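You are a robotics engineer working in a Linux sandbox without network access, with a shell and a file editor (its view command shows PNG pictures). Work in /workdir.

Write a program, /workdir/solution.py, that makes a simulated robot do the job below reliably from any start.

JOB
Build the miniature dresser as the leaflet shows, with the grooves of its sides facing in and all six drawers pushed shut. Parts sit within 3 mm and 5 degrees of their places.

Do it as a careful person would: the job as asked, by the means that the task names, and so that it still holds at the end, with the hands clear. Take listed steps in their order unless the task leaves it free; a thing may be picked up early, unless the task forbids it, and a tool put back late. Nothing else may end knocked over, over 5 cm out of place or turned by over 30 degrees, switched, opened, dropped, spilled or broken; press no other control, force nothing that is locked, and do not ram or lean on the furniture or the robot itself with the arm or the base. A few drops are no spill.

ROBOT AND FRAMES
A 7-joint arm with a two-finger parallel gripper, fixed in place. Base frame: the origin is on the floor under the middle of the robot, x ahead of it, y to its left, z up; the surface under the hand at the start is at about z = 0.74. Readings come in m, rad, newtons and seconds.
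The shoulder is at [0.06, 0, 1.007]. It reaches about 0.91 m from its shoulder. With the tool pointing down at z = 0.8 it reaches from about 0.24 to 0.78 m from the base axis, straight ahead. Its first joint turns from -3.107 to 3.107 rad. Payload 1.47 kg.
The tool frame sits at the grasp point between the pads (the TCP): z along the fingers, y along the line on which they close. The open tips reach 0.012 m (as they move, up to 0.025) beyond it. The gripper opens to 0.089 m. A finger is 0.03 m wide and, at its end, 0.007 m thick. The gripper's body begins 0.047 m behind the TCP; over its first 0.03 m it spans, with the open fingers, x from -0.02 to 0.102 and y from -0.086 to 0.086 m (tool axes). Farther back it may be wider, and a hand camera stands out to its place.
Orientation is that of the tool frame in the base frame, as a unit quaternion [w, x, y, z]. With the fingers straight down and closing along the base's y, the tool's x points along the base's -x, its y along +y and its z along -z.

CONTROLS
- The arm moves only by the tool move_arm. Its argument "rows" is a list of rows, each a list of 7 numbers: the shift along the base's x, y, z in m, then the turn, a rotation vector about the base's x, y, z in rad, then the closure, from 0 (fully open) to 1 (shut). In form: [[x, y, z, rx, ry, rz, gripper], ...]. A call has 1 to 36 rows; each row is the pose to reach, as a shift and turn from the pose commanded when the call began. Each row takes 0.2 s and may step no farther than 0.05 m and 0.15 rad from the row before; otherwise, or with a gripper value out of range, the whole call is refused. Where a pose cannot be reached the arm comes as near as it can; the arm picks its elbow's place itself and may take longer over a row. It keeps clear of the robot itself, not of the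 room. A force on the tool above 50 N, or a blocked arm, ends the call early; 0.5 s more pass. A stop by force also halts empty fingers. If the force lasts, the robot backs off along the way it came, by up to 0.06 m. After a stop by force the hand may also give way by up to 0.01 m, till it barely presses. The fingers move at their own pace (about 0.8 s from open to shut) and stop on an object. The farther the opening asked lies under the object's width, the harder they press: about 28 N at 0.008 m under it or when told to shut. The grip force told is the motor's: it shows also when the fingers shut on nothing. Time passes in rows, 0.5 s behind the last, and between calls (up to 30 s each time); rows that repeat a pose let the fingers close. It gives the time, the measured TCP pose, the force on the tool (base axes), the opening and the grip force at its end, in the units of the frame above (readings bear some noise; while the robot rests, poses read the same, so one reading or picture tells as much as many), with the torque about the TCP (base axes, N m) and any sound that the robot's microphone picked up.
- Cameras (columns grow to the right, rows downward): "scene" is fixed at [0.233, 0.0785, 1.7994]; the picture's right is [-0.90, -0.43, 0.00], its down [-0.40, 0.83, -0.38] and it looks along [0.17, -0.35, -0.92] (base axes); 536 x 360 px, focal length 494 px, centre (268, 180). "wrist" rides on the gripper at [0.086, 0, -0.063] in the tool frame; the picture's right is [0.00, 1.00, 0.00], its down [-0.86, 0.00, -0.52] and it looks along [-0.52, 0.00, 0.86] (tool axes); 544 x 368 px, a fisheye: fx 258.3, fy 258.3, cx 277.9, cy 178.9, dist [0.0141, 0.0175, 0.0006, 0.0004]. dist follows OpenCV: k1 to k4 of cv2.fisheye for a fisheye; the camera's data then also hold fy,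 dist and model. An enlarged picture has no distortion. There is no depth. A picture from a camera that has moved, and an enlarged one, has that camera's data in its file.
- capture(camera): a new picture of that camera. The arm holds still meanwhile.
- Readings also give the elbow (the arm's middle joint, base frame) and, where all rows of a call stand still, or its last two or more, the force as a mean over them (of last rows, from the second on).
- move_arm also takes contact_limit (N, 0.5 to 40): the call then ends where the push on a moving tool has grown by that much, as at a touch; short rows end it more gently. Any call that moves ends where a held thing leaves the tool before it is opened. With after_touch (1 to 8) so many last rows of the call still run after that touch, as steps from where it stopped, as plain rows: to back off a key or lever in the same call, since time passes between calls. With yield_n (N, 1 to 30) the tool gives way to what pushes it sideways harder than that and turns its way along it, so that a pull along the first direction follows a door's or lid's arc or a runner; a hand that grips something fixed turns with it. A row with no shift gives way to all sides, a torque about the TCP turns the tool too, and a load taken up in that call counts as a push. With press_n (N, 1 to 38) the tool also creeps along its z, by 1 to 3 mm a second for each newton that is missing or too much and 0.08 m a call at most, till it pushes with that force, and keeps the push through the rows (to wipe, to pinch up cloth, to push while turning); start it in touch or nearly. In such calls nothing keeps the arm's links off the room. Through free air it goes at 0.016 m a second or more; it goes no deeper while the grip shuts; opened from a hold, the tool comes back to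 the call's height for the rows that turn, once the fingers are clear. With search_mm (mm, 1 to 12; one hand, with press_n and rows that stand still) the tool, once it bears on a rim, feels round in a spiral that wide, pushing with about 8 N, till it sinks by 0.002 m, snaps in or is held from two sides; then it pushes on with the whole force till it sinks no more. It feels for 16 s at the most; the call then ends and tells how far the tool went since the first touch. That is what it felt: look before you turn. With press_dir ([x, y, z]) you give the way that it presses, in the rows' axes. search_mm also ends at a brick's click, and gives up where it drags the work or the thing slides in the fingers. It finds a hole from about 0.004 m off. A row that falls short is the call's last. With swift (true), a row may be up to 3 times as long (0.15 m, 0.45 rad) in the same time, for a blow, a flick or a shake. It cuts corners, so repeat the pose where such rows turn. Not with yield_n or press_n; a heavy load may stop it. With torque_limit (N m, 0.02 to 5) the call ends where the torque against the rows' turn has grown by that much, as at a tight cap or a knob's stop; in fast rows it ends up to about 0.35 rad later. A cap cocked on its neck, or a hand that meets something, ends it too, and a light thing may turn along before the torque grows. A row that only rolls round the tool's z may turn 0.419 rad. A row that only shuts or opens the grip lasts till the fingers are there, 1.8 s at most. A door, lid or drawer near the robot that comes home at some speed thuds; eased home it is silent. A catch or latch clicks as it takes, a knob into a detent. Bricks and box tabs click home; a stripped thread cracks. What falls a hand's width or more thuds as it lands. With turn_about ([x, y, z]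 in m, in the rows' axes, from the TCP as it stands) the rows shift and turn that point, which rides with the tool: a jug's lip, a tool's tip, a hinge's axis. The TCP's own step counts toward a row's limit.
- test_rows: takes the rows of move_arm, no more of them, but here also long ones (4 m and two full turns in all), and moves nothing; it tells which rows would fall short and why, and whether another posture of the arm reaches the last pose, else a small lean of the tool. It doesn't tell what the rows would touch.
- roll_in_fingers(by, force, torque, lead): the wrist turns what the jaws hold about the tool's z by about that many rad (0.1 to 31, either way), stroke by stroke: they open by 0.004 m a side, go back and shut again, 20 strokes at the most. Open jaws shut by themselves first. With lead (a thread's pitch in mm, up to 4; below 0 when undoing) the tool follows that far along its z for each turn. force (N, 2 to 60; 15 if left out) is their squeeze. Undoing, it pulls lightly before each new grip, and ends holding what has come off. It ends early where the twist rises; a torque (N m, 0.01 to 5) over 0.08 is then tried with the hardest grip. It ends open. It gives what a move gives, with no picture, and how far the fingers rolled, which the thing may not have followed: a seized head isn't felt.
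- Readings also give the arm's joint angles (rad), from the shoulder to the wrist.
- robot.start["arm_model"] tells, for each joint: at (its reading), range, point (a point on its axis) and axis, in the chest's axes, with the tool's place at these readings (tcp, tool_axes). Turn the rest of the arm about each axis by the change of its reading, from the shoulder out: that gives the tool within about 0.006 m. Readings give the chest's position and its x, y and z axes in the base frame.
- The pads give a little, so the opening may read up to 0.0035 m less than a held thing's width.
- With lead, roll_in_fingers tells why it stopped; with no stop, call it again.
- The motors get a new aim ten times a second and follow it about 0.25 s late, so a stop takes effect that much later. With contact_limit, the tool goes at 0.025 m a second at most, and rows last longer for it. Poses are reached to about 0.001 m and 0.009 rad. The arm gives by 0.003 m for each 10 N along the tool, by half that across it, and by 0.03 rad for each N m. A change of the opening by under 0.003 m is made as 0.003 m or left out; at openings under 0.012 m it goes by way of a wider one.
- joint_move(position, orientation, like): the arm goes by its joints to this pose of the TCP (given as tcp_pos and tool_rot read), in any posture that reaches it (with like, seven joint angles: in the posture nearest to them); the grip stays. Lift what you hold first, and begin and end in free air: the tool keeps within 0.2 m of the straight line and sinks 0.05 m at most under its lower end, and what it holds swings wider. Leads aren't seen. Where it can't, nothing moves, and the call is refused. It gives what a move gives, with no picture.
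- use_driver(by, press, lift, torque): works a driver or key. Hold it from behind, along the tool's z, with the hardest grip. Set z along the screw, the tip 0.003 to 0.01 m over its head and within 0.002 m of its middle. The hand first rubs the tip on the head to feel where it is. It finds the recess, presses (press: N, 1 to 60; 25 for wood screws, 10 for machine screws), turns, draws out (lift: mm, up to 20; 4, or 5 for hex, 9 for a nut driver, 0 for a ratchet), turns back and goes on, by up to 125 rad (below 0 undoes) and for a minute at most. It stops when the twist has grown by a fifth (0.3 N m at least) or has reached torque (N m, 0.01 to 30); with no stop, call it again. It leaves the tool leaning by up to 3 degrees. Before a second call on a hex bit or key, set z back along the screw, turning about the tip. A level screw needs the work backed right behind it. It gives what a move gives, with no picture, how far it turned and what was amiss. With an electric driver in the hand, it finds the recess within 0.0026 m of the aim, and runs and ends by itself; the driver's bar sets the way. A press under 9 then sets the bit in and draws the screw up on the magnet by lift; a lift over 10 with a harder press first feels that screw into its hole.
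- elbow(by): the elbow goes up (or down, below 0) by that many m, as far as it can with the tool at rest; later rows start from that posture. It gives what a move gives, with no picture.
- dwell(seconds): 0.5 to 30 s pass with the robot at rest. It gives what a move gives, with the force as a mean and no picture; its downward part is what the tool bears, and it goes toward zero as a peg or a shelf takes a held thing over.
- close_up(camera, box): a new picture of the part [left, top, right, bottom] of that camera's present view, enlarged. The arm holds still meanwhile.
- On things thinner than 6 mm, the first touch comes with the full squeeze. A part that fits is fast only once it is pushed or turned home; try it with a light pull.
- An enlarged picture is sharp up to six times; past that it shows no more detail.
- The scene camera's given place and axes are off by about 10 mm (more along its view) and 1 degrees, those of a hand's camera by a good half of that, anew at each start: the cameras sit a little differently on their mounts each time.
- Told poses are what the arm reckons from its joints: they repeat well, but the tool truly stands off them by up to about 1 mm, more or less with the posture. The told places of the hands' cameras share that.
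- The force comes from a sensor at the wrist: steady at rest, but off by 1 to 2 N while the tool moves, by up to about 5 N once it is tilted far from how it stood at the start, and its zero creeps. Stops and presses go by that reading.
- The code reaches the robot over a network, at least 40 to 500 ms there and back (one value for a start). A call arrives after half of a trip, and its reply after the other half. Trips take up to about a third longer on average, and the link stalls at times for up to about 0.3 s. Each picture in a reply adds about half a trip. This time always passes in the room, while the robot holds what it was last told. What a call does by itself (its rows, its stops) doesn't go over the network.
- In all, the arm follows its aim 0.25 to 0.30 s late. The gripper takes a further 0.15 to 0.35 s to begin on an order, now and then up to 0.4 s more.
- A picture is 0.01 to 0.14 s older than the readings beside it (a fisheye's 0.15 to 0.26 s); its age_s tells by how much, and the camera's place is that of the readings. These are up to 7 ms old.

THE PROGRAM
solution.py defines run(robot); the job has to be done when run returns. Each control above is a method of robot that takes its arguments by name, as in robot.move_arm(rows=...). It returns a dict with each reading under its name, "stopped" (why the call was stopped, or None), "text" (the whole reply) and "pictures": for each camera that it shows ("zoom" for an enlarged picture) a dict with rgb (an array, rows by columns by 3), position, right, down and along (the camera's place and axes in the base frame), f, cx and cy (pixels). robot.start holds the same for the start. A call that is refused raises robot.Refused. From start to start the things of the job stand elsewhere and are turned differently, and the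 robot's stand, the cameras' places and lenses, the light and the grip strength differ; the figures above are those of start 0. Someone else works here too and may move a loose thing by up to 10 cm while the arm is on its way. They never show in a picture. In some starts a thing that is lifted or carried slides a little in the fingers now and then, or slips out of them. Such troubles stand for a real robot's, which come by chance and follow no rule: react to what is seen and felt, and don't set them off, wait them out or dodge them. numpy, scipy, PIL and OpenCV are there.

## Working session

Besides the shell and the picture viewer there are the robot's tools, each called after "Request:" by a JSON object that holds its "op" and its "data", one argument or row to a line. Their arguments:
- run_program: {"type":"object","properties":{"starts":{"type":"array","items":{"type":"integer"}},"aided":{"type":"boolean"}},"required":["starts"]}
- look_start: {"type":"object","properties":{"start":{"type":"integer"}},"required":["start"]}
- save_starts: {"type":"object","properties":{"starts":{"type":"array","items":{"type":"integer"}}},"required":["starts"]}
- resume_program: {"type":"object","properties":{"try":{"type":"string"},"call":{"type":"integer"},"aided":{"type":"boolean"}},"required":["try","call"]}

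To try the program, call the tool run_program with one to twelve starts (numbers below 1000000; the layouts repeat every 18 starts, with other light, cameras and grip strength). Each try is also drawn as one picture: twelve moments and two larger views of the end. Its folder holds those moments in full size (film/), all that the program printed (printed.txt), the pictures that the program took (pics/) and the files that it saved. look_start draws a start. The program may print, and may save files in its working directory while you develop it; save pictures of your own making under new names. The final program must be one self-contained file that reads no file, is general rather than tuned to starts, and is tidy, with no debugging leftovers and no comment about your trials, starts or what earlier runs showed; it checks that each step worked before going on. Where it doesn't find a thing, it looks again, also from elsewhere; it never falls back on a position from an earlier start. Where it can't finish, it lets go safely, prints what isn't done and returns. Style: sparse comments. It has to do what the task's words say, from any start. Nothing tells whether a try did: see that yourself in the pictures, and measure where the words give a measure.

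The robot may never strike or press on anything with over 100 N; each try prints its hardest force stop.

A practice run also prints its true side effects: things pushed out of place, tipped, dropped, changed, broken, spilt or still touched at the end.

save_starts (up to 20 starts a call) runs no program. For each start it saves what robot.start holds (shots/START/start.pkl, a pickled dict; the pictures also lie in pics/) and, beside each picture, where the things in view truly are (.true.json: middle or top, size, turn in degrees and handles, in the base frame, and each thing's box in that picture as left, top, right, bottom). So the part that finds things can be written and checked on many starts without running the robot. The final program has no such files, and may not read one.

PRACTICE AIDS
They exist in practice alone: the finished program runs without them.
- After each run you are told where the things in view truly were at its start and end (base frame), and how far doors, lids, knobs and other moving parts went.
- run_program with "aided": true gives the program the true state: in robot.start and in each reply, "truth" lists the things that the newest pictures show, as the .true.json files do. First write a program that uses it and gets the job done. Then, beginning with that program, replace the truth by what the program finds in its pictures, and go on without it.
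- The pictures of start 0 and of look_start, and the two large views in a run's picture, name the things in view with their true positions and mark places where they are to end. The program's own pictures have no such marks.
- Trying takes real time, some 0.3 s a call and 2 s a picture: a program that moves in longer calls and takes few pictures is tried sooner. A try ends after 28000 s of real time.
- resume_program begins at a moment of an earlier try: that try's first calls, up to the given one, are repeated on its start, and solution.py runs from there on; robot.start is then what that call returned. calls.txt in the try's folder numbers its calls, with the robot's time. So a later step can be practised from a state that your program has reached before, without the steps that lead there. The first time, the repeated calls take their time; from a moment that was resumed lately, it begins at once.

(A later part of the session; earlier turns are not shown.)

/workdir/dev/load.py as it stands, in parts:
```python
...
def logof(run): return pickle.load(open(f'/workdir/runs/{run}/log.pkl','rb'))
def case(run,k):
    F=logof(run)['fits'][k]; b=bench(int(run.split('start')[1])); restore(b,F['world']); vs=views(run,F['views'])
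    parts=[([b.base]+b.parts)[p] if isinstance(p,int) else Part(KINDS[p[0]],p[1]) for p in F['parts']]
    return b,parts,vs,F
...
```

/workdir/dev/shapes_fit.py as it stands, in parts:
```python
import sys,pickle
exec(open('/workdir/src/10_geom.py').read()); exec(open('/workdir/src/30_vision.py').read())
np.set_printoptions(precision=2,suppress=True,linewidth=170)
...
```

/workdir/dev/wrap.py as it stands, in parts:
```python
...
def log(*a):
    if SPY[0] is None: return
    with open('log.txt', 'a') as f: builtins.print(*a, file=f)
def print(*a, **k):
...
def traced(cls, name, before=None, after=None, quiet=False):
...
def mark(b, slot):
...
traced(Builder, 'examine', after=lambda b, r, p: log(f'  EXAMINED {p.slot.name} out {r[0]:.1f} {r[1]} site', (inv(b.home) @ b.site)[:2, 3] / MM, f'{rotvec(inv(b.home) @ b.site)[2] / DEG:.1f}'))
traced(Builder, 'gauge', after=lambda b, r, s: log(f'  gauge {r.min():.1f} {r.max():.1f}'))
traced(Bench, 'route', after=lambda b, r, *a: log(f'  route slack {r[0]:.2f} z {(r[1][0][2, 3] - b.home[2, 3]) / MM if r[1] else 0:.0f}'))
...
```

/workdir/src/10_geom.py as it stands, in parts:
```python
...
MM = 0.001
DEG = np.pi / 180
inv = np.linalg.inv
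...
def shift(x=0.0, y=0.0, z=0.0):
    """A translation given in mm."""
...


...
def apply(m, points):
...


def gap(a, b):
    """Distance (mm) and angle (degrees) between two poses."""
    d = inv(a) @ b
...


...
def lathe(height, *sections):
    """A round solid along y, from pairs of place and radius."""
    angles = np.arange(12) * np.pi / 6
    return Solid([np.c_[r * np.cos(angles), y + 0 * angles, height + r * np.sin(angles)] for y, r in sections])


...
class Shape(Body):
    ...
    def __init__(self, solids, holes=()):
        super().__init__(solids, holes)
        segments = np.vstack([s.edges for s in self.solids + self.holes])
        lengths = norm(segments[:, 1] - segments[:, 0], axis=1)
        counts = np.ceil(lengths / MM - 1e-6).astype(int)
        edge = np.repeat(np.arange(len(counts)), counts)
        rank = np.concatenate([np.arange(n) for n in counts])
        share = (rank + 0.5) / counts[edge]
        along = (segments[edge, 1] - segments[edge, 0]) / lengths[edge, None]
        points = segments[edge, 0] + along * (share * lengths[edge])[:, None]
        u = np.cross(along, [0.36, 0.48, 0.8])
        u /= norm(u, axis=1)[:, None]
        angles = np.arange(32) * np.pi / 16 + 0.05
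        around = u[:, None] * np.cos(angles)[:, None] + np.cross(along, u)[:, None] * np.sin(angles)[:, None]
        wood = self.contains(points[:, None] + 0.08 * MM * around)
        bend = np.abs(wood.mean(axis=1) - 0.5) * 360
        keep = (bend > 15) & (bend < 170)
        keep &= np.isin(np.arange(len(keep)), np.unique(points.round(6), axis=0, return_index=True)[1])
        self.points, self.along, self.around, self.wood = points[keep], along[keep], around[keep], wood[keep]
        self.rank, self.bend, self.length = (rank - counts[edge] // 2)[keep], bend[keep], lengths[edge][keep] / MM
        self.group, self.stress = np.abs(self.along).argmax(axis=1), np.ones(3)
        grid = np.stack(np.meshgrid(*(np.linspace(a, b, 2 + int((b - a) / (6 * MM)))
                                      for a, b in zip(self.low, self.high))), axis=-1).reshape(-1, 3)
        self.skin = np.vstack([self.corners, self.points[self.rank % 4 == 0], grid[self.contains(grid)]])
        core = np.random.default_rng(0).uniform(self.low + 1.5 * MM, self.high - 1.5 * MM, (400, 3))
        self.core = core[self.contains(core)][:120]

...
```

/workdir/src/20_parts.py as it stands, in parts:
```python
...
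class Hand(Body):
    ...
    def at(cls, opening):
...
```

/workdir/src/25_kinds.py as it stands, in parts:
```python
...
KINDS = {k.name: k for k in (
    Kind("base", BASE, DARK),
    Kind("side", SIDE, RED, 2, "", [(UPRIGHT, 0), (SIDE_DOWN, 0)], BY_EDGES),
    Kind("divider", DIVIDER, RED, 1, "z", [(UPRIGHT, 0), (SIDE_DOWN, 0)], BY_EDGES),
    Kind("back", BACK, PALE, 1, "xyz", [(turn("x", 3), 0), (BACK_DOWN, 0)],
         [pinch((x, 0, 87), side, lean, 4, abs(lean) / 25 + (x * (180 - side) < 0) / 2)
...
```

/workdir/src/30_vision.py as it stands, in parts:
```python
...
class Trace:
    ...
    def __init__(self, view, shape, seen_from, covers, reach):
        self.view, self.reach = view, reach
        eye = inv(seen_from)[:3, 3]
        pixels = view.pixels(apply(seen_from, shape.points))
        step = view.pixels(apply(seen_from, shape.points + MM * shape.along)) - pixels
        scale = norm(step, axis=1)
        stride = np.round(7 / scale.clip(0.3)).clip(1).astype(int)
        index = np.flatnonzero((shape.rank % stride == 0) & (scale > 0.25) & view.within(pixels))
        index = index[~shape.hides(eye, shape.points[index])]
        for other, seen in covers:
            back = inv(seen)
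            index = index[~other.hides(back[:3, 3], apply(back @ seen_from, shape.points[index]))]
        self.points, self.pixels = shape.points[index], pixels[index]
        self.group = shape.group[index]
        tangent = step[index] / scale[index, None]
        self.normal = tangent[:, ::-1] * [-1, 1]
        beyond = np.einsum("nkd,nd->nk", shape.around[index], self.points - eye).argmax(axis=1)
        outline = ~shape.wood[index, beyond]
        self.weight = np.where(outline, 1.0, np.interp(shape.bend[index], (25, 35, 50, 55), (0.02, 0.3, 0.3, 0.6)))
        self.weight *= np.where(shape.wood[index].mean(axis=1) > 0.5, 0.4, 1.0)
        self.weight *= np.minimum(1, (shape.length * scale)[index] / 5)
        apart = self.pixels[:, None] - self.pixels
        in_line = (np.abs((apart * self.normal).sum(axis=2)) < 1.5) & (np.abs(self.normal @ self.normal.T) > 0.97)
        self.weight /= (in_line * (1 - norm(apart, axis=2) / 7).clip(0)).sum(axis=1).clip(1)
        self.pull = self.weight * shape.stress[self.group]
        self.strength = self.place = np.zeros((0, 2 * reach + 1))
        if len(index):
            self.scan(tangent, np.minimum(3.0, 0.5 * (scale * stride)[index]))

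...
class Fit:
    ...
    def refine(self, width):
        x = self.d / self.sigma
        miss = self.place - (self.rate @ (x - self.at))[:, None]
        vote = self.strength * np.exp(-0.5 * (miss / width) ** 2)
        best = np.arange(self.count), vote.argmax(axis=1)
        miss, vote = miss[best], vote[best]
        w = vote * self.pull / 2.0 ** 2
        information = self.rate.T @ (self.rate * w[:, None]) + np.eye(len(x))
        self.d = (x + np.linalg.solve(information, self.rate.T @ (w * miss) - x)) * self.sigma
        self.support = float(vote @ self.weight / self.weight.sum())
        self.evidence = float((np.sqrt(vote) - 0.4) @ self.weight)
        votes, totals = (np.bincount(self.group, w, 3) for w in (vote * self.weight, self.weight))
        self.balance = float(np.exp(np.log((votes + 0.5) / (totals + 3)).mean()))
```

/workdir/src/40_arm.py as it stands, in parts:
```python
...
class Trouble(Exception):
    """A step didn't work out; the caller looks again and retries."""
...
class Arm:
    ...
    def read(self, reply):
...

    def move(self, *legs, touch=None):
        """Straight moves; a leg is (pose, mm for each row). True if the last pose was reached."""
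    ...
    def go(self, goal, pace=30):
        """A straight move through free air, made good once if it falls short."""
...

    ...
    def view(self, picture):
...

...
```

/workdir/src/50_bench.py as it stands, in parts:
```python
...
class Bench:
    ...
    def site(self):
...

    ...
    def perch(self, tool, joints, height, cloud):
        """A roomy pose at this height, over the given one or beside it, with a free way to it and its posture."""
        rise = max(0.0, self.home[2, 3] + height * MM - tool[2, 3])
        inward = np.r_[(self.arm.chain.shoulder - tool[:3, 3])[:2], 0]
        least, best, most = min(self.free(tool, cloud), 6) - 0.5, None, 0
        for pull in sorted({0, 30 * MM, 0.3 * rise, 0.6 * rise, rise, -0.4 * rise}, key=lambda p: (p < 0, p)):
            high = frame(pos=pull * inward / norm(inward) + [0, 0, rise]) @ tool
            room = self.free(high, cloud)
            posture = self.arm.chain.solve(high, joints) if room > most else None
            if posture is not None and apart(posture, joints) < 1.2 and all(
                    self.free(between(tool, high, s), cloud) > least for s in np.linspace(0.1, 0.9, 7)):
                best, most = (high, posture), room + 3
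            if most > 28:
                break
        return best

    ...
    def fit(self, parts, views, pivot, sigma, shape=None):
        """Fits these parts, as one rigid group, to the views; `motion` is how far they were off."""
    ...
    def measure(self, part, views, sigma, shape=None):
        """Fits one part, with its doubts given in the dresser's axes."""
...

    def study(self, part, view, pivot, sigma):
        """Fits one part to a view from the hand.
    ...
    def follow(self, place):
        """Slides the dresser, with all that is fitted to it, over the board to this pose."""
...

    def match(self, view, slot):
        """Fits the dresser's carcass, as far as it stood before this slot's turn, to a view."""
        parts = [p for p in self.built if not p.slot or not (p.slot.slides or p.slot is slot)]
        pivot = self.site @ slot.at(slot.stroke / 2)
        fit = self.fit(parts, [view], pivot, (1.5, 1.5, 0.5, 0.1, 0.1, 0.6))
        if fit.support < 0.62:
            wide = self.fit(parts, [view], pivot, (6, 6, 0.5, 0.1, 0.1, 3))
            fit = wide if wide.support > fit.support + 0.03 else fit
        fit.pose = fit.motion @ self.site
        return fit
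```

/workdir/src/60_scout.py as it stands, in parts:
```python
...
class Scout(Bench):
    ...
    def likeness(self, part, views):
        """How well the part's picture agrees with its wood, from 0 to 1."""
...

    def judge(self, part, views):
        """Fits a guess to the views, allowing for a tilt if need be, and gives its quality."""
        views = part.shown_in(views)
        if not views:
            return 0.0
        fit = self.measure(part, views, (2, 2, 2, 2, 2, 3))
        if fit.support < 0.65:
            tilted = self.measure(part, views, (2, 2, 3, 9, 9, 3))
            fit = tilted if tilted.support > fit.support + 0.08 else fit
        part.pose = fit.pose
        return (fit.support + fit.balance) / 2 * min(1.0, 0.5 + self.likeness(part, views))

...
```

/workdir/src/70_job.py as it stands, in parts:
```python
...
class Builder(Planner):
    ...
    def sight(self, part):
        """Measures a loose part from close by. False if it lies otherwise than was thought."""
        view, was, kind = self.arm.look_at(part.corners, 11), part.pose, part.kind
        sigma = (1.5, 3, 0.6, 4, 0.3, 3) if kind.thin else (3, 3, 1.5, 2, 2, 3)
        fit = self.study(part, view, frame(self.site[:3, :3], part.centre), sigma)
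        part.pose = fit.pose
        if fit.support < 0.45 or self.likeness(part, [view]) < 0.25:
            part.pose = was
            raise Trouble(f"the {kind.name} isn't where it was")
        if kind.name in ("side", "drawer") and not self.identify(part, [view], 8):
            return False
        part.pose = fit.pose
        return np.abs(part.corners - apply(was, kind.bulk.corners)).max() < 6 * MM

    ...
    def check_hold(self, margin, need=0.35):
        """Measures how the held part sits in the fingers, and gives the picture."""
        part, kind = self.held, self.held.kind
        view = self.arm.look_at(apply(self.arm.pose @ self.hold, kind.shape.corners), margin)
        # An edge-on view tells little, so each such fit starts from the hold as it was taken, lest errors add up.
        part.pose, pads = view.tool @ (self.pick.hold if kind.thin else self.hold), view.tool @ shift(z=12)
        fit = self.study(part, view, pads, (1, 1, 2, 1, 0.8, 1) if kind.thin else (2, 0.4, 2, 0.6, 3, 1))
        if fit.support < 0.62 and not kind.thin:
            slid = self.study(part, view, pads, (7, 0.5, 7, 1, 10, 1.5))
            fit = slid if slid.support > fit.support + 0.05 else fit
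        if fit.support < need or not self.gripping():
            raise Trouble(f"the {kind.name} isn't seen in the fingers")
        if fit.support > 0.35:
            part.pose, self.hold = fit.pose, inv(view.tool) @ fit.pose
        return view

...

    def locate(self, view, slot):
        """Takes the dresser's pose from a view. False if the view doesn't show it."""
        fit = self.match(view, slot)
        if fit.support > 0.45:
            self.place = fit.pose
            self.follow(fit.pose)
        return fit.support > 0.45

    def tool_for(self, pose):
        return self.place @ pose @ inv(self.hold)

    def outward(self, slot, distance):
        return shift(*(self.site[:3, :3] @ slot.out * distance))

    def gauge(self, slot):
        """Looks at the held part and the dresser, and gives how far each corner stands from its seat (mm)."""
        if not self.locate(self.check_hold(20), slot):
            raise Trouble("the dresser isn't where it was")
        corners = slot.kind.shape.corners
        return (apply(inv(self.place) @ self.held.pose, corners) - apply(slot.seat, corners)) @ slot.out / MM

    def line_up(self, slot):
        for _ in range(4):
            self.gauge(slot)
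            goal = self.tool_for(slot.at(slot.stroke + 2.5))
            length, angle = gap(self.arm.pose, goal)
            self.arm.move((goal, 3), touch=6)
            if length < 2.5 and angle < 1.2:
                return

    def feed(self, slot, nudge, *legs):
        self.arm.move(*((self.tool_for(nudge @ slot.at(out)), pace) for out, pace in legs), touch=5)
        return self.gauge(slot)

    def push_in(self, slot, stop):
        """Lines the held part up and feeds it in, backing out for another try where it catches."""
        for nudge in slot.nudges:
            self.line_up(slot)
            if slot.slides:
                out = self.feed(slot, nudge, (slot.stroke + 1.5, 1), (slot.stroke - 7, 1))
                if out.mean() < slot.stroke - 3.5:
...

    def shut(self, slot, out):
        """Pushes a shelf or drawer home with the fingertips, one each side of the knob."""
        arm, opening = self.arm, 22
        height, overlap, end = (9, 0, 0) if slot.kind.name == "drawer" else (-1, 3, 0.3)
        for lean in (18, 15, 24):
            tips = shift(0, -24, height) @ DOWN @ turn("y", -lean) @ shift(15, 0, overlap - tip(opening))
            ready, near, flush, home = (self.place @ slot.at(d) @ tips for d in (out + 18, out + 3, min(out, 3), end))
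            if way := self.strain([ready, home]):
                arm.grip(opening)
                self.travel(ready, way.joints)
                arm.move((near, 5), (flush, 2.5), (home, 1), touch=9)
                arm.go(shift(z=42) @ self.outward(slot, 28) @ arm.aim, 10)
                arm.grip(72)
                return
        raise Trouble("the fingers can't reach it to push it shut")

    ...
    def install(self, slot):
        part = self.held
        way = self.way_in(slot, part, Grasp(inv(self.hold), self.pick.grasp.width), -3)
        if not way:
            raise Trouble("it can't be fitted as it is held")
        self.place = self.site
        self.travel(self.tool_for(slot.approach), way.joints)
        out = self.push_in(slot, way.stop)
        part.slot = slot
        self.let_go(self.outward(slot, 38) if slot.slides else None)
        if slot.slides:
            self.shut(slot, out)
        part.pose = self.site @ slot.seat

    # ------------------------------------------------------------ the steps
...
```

```bash
cd /workdir && python3 - <<'E'
from tmp.sub import sub
sub('src/10_geom.py','angles = np.arange(32) * np.pi / 16 + 0.05','angles = np.arange(90) * 4 * DEG + 0.05')
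sub('src/10_geom.py','angles = np.arange(12) * np.pi / 6','angles = np.arange(18) * 20 * DEG')
sub('src/30_vision.py','(25, 35, 50, 55), (0.02, 0.3, 0.3, 0.6)','(20, 28, 50, 55), (0.02, 0.35, 0.35, 0.6)')
sub('src/70_job.py','if fit.support < 0.45 or self.likeness(part, [view]) < 0.25:','if fit.support < (0.45 if self.likeness(part, [view]) > 0.25 else 0.65):')
E
./mk.sh dev/wrap.py; cat > tmp/t.py <<'E'
from dev.load import *
import re,collections
for k in KINDS.values():
    s=k.bulk; print(k.name, sorted(collections.Counter((round(b)) for b,l in zip(s.bend,s.length) if b<70).items()))
for s in (72,75,78,81,84,87):
    run=f'018_start{s}'; n=0
    for k,F in logof(run)['fits'].items():
        w=F['world']
        if w['held'] is not None and F['parts']==[w['held']+1] and tuple(F['sigma'])==(2,0.4,2,0.6,3,1):
            n+=1; d=F['d']
            if abs(d[4])>1.2*DEG:
                b,parts,vs,F=case(run,k)
                f=b.fit(parts,vs,F['pivot'],F['sigma']); t=b.fit(parts,vs,F['pivot'],(0.7,0.4,0.6,0.4,0.4,0.6))
                print(s,k,parts[0].kind.name,f'{f.d[:3]/MM}{f.d[3:6]/DEG} {f.support:.2f} | {t.d[:3]/MM}{t.d[3:6]/DEG} {t.support:.2f}')
E
time python3 tmp/t.py
```

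```text
1843 solution.py
 base []
 side [(32, 64), (36, 72), (56, 100), (60, 4)]
 divider [(32, 70), (36, 74), (56, 106), (60, 6)]
 back [(28, 528), (60, 259), (64, 265)]
 top []
 shelf [(32, 194), (36, 58), (56, 177), (60, 55), (68, 6)]
 drawer [(16, 104), (20, 84), (32, 154), (36, 15), (40, 3), (56, 120), (60, 58), (68, 30)]
 rail [(32, 66), (36, 10), (56, 36), (60, 24)]
 72 84 shelf [-0.02 -0.08 -0.17][-0.05  0.11 -0.07] 0.80 | [-0.18 -0.02 -0.03][-0.02  0.05 -0.02] 0.80
 72 94 shelf [ 0.16 -0.16 -0.14][-0.02  0.29 -0.07] 0.75 | [ 0.04 -0.15 -0.01][-0.01  0.2  -0.05] 0.73
 72 96 shelf [ 1.76 -0.17  1.49][-0.04 -2.54 -0.02] 0.69 | [-0.16 -0.05  0.23][ 0.02 -0.    0.04] 0.49
 72 104 shelf [-0.04 -0.19  0.14][-0.15  0.17 -0.07] 0.75 | [ 0.02 -0.13  0.1 ][-0.08  0.16 -0.01] 0.74
 72 106 shelf [1.43 0.16 0.98][-0.22 -2.68 -0.31] 0.69 | [-0.44  0.2  -0.28][-0.11 -0.13 -0.13] 0.54
 72 108 shelf [ 0.02 -0.09  0.65][0.03 0.29 0.05] 0.69 | [ 0.15 -0.1   0.55][0.02 0.29 0.05] 0.69
 72 110 shelf [ 1.73 -0.18  0.81][ 0.03 -2.62  0.08] 0.70 | [-0.37 -0.14 -0.3 ][ 0.08 -0.11  0.09] 0.52
 75 73 shelf [-0.08 -0.25 -0.09][-0.09  0.02 -0.12] 0.87 | [-0.1  -0.22 -0.07][-0.05  0.01 -0.07] 0.87
 75 75 shelf [ 0.98 -0.11  1.61][-0.12 -2.64 -0.22] 0.78 | [-0.26  0.   -0.11][-0.05  0.04 -0.09] 0.60
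 75 79 shelf [-0.03 -0.03 -0.4 ][-0.1   0.07 -0.06] 0.80 | [-0.14 -0.   -0.29][-0.07  0.02 -0.03] 0.80
 75 82 shelf [1.51 0.19 1.9 ][-0.14 -2.65 -0.23] 0.77 | [0.32 0.03 0.09][ 0.01  0.05 -0.07] 0.63
 75 94 shelf [-0.02 -0.11  0.45][ 0.08  0.11 -0.15] 0.84 | [ 0.12 -0.12  0.32][ 0.09  0.13 -0.12] 0.84
 75 107 shelf [-2.03 -0.27 -0.67][0.15 1.58 0.28] 0.66 | [ 0.29 -0.21 -0.1 ][ 0.07 -0.61  0.11] 0.79
 75 118 shelf [ 0.19 -0.06 -0.4 ][-0.    1.3  -0.05] 0.76 | [-0.24 -0.08  0.11][ 0.01  0.59 -0.11] 0.67
 75 120 shelf [-0.19  0.    0.42][-0.   -1.21 -0.09] 0.68 | [ 0.27 -0.16 -0.12][ 0.02 -0.36 -0.03] 0.61
 78 107 shelf [-0.15  0.24 -0.15][-0.06  0.22 -0.09] 0.75 | [-0.2   0.26 -0.08][-0.04  0.16 -0.07] 0.74
 78 109 shelf [1.34 0.1  1.57][-0.09 -2.52  0.09] 0.73 | [1.57 0.25 1.08][-0.1   0.02 -0.  ] 0.49
 78 115 drawer [-0.12  0.79  2.08][-0.15  3.62  0.03] 0.83 | [1.25 0.36 0.85][0.06 0.7  0.38] 0.39
 78 152 drawer [ 1.14  0.29 -0.78][ 0.08  2.44 -0.06] 0.76 | [ 0.59  0.26 -0.05][-0.    1.76 -0.06] 0.63
 78 183 drawer [ 0.95 -0.23 -1.22][-0.01  1.33  0.06] 0.64 | [-0.22 -0.25 -0.29][ 0.05 -0.13  0.03] 0.64
 78 185 drawer [-1.06 -0.09  0.98][ 0.16 -1.57 -0.02] 0.71 | [-0.55 -0.08  0.6 ][ 0.08 -0.32 -0.04] 0.60
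 81 178 drawer [ 0.02 -0.09  0.16][-0.02 -1.26  0.03] 0.77 | [-0.01 -0.11  0.19][ 0.05 -0.48  0.06] 0.71
 87 69 shelf [0.84 0.28 0.1 ][-0.07  1.53 -0.39] 0.72 | [0.33 0.32 0.7 ][-0.03  1.11 -0.29] 0.65
 87 85 shelf [ 1.13  0.38 -0.45][-0.25  1.52 -0.2 ] 0.81 | [0.23 0.26 0.55][-0.14  1.01 -0.08] 0.71
 87 100 shelf [0.42 0.03 0.27][0.07 0.06 0.09] 0.89 | [0.37 0.04 0.31][0.06 0.04 0.09] 0.88
 87 103 shelf [1.52 0.13 0.95][ 0.1  -2.47  0.17] 0.73 | [-0.23  0.02 -0.18][ 0.02  0.02 -0.02] 0.61
 87 109 shelf [0.5  0.08 0.25][ 0.07  0.44 -0.11] 0.64 | [0.4  0.07 0.38][ 0.07  0.31 -0.1 ] 0.64
 87 112 shelf [ 1.49 -0.11  0.68][ 0.1  -2.75  0.13] 0.63 | [ 1.13 -0.23  0.77][0.07 0.01 0.1 ] 0.42
 87 145 drawer [-0.81 -0.57  0.7 ][-0.07  3.74 -0.09] 0.68 | [ 0.01 -0.5  -0.  ][ 0.    1.07 -0.05] 0.38
 87 204 drawer [-0.21 -0.24  0.28][0.21 3.72 0.02] 0.61 | [ 0.4  -0.24 -0.21][ 0.17  0.98 -0.03] 0.37
real	0m6.491s
user	0m11.588s
sys	0m0.156s
```

```bash
cd /workdir && python3 - <<'E'
from tmp.sub import sub
sub('src/30_vision.py','''        self.balance = float(np.exp(np.log((votes + 0.5) / (totals + 3)).mean()))
''','''        self.balance = float(np.exp(np.log((votes + 0.5) / (totals + 3)).mean()))


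def widen(fit, sigma, *stages):
    """Fits with narrow doubt, then with that of each stage (below, margin, sigma) if the support is below its mark.

    A wider fit is kept only if it does better by the margin.
    """
    best = fit(sigma)
    for below, margin, wider in stages:
        if best.support < below and (other := fit(wider)).support > best.support + margin:
            best = other
    return best
''')
sub('src/50_bench.py','''        fit = self.fit(parts, [view], pivot, (1.5, 1.5, 0.5, 0.1, 0.1, 0.6))
        if fit.support < 0.62:
            wide = self.fit(parts, [view], pivot, (6, 6, 0.5, 0.1, 0.1, 3))
            fit = wide if wide.support > fit.support + 0.03 else fit
''','''        fit = widen(lambda sigma: self.fit(parts, [view], pivot, sigma),
                    (1.5, 1.5, 0.5, 0.1, 0.1, 0.6), (0.62, 0.04, (6, 6, 0.5, 0.1, 0.1, 3)))
''')
sub('src/60_scout.py','''        fit = self.measure(part, views, (2, 2, 2, 2, 2, 3))
        if fit.support < 0.65:
            tilted = self.measure(part, views, (2, 2, 3, 9, 9, 3))
            fit = tilted if tilted.support > fit.support + 0.08 else fit
''','''        fit = widen(lambda sigma: self.measure(part, views, sigma), (2, 2, 2, 2, 2, 3), (0.65, 0.08, (2, 2, 3, 9, 9, 3)))
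''')
sub('src/70_job.py','''        fit = self.study(part, view, pads, (1, 1, 2, 1, 0.8, 1) if kind.thin else (2, 0.4, 2, 0.6, 3, 1))
        if fit.support < 0.62 and not kind.thin:
            slid = self.study(part, view, pads, (7, 0.5, 7, 1, 10, 1.5))
            fit = slid if slid.support > fit.support + 0.05 else fit
''','''        doubts = [(1, 1, 2, 1, 0.8, 1)] if kind.thin else [
            (0.8, 0.4, 0.7, 0.4, 0.6, 0.6), (0.85, 0.03, (2, 0.4, 2, 0.6, 3, 1)), (0.58, 0.08, (7, 0.5, 7, 1, 10, 1.5))]
        fit = widen(lambda sigma: self.study(part, view, pads, sigma), *doubts)
''')
s=open('src/70_job.py').read()
a=s.index('    def locate(self, view, slot):'); b=s.index('    def shut(self, slot, out):')
s=s[:a]+'''    def locate(self, view, slot):
        """Takes the dresser's pose from a view. False if the view doesn't show it."""
        fit = self.match(view, slot)
        shown = fit.support > (0.36 if gap(fit.pose, self.place)[0] < 2 else 0.47)
        if shown:
            self.place = fit.pose
            self.follow(fit.pose)
        return shown

    def tool_for(self, pose):
        return self.place @ pose @ inv(self.hold)

    def outward(self, slot, distance):
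        return shift(*(self.site[:3, :3] @ slot.out * distance))

    def standing(self, slot):
        """How far each corner of the held part stands out from its seat (mm)."""
        corners, pose = slot.kind.shape.corners, inv(self.place) @ self.arm.pose @ self.hold
        return (apply(pose, corners) - apply(slot.seat, corners)) @ slot.out / MM

    def gauge(self, slot):
        """Measures the held part and the dresser in one picture. False if it doesn't show the dresser."""
        return self.locate(self.check_hold(20), slot)

    def line_up(self, slot):
        for first in (True, False, False, False):
            if not self.gauge(slot) and first:
                raise Trouble("the dresser isn't where it was")
            goal = self.tool_for(slot.at(slot.stroke + 2.5))
            length, angle = gap(self.arm.pose, goal)
            self.arm.move((goal, 3), touch=6)
            if length < 2.5 and angle < 1.2:
                return

    def feed(self, slot, nudge, *legs):
        self.arm.move(*((self.tool_for(nudge @ slot.at(out)), pace) for out, pace in legs), touch=5)
        self.gauge(slot)
        return self.standing(slot)

    def back_out(self, slot, clear):
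        """Draws the held part straight out, till it is this far (mm) from engaging."""
        self.arm.go(self.outward(slot, max(0.0, slot.stroke + clear - self.standing(slot).min())) @ self.arm.aim, 2.5)

    def push_in(self, slot, stop):
        """Lines the held part up and feeds it in, backing out for another try where it catches."""
        for nudge in slot.nudges:
            self.line_up(slot)
            if slot.slides:
                out = self.feed(slot, nudge, (slot.stroke + 1.5, 1), (slot.stroke - 7, 1))
                if out.mean() < slot.stroke - 3.5:
                    out = self.feed(slot, nudge, (stop, 2))
            else:
                out = self.feed(slot, nudge, (slot.stroke + 1.5, 1), (slot.stroke - 5, 1), (2, 2.5), (-1.5, 1))
            if out.max() < (stop + 9 if slot.slides else slot.stroke - 5):
                return out.mean()
            self.back_out(slot, 4)
        raise Trouble("it doesn't go in")

'''+s[b:]
open('src/70_job.py','w').write(s)
sub('src/70_job.py','''        out = self.push_in(slot, way.stop)
        part.slot = slot
''','''        try:
            out = self.push_in(slot, way.stop)
        except (Trouble, self.robot.Refused):
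            self.back_out(slot, 18)
            raise
        part.slot = slot
''')
sub('src/50_bench.py','for s in np.linspace(0.1, 0.9, 7)):','for s in np.linspace(0.2, 0.95, 9) ** 2):')
sub('dev/wrap.py',"traced(Builder, 'gauge', after=lambda b, r, s: log(f'  gauge {r.min():.1f} {r.max():.1f}'))","traced(Builder, 'gauge', after=lambda b, r, s: log(f'  gauge {r} {b.standing(s).min():.1f} {b.standing(s).max():.1f}'))\ntraced(Builder, 'back_out', before=lambda b, s, c: print('back out', s.name, c))")
E
./mk.sh dev/wrap.py; grep -h -B2 "held thing left" runs/01[3-8]*/log.txt | grep STOP | sed 's/ q=\[[^]]*\]//' | cut -c1-140
```

```text
1863 solution.py
  [385] move_arm rows=18 lim=None t=656.7 p=[ 574.1 -215.4  892.8] F=[ 0.5 -0.8 -0.9] w=41.5 STOP stopped in row 4: the held thing left the 
  [515] move_arm rows=20 lim=None t=901.0 p=[ 317.1 -306.5  929.4] F=[-0.6 -0.4 -0.7] w=41.5 STOP stopped in row 14: the held thing left the
  [586] move_arm rows=10 lim=None t=1100.9 p=[511.6 307.4 813.1] F=[ 0.   0.4 -0.1] w=40.1 STOP stopped in row 9: the held thing left the to
  [319] move_arm rows=8 lim=None t=892.9 p=[347.1  16.3 829.6] F=[-0.4  0.7  0.2] w=41.6 STOP stopped in row 7: the held thing left the tool
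  [334] move_arm rows=5 lim=None t=624.2 p=[388.9 228.7 799.1] F=[-0.1 -0.8  0.4] w=46.4 STOP stopped in row 5: the held thing left the tool
  [576] joint_move rows=0 lim=None t=917.2 p=[584.9 261.5 923.9] F=[-0.2  1.1  0. ] w=41.9 STOP the held thing left the tool; the commanded 
```

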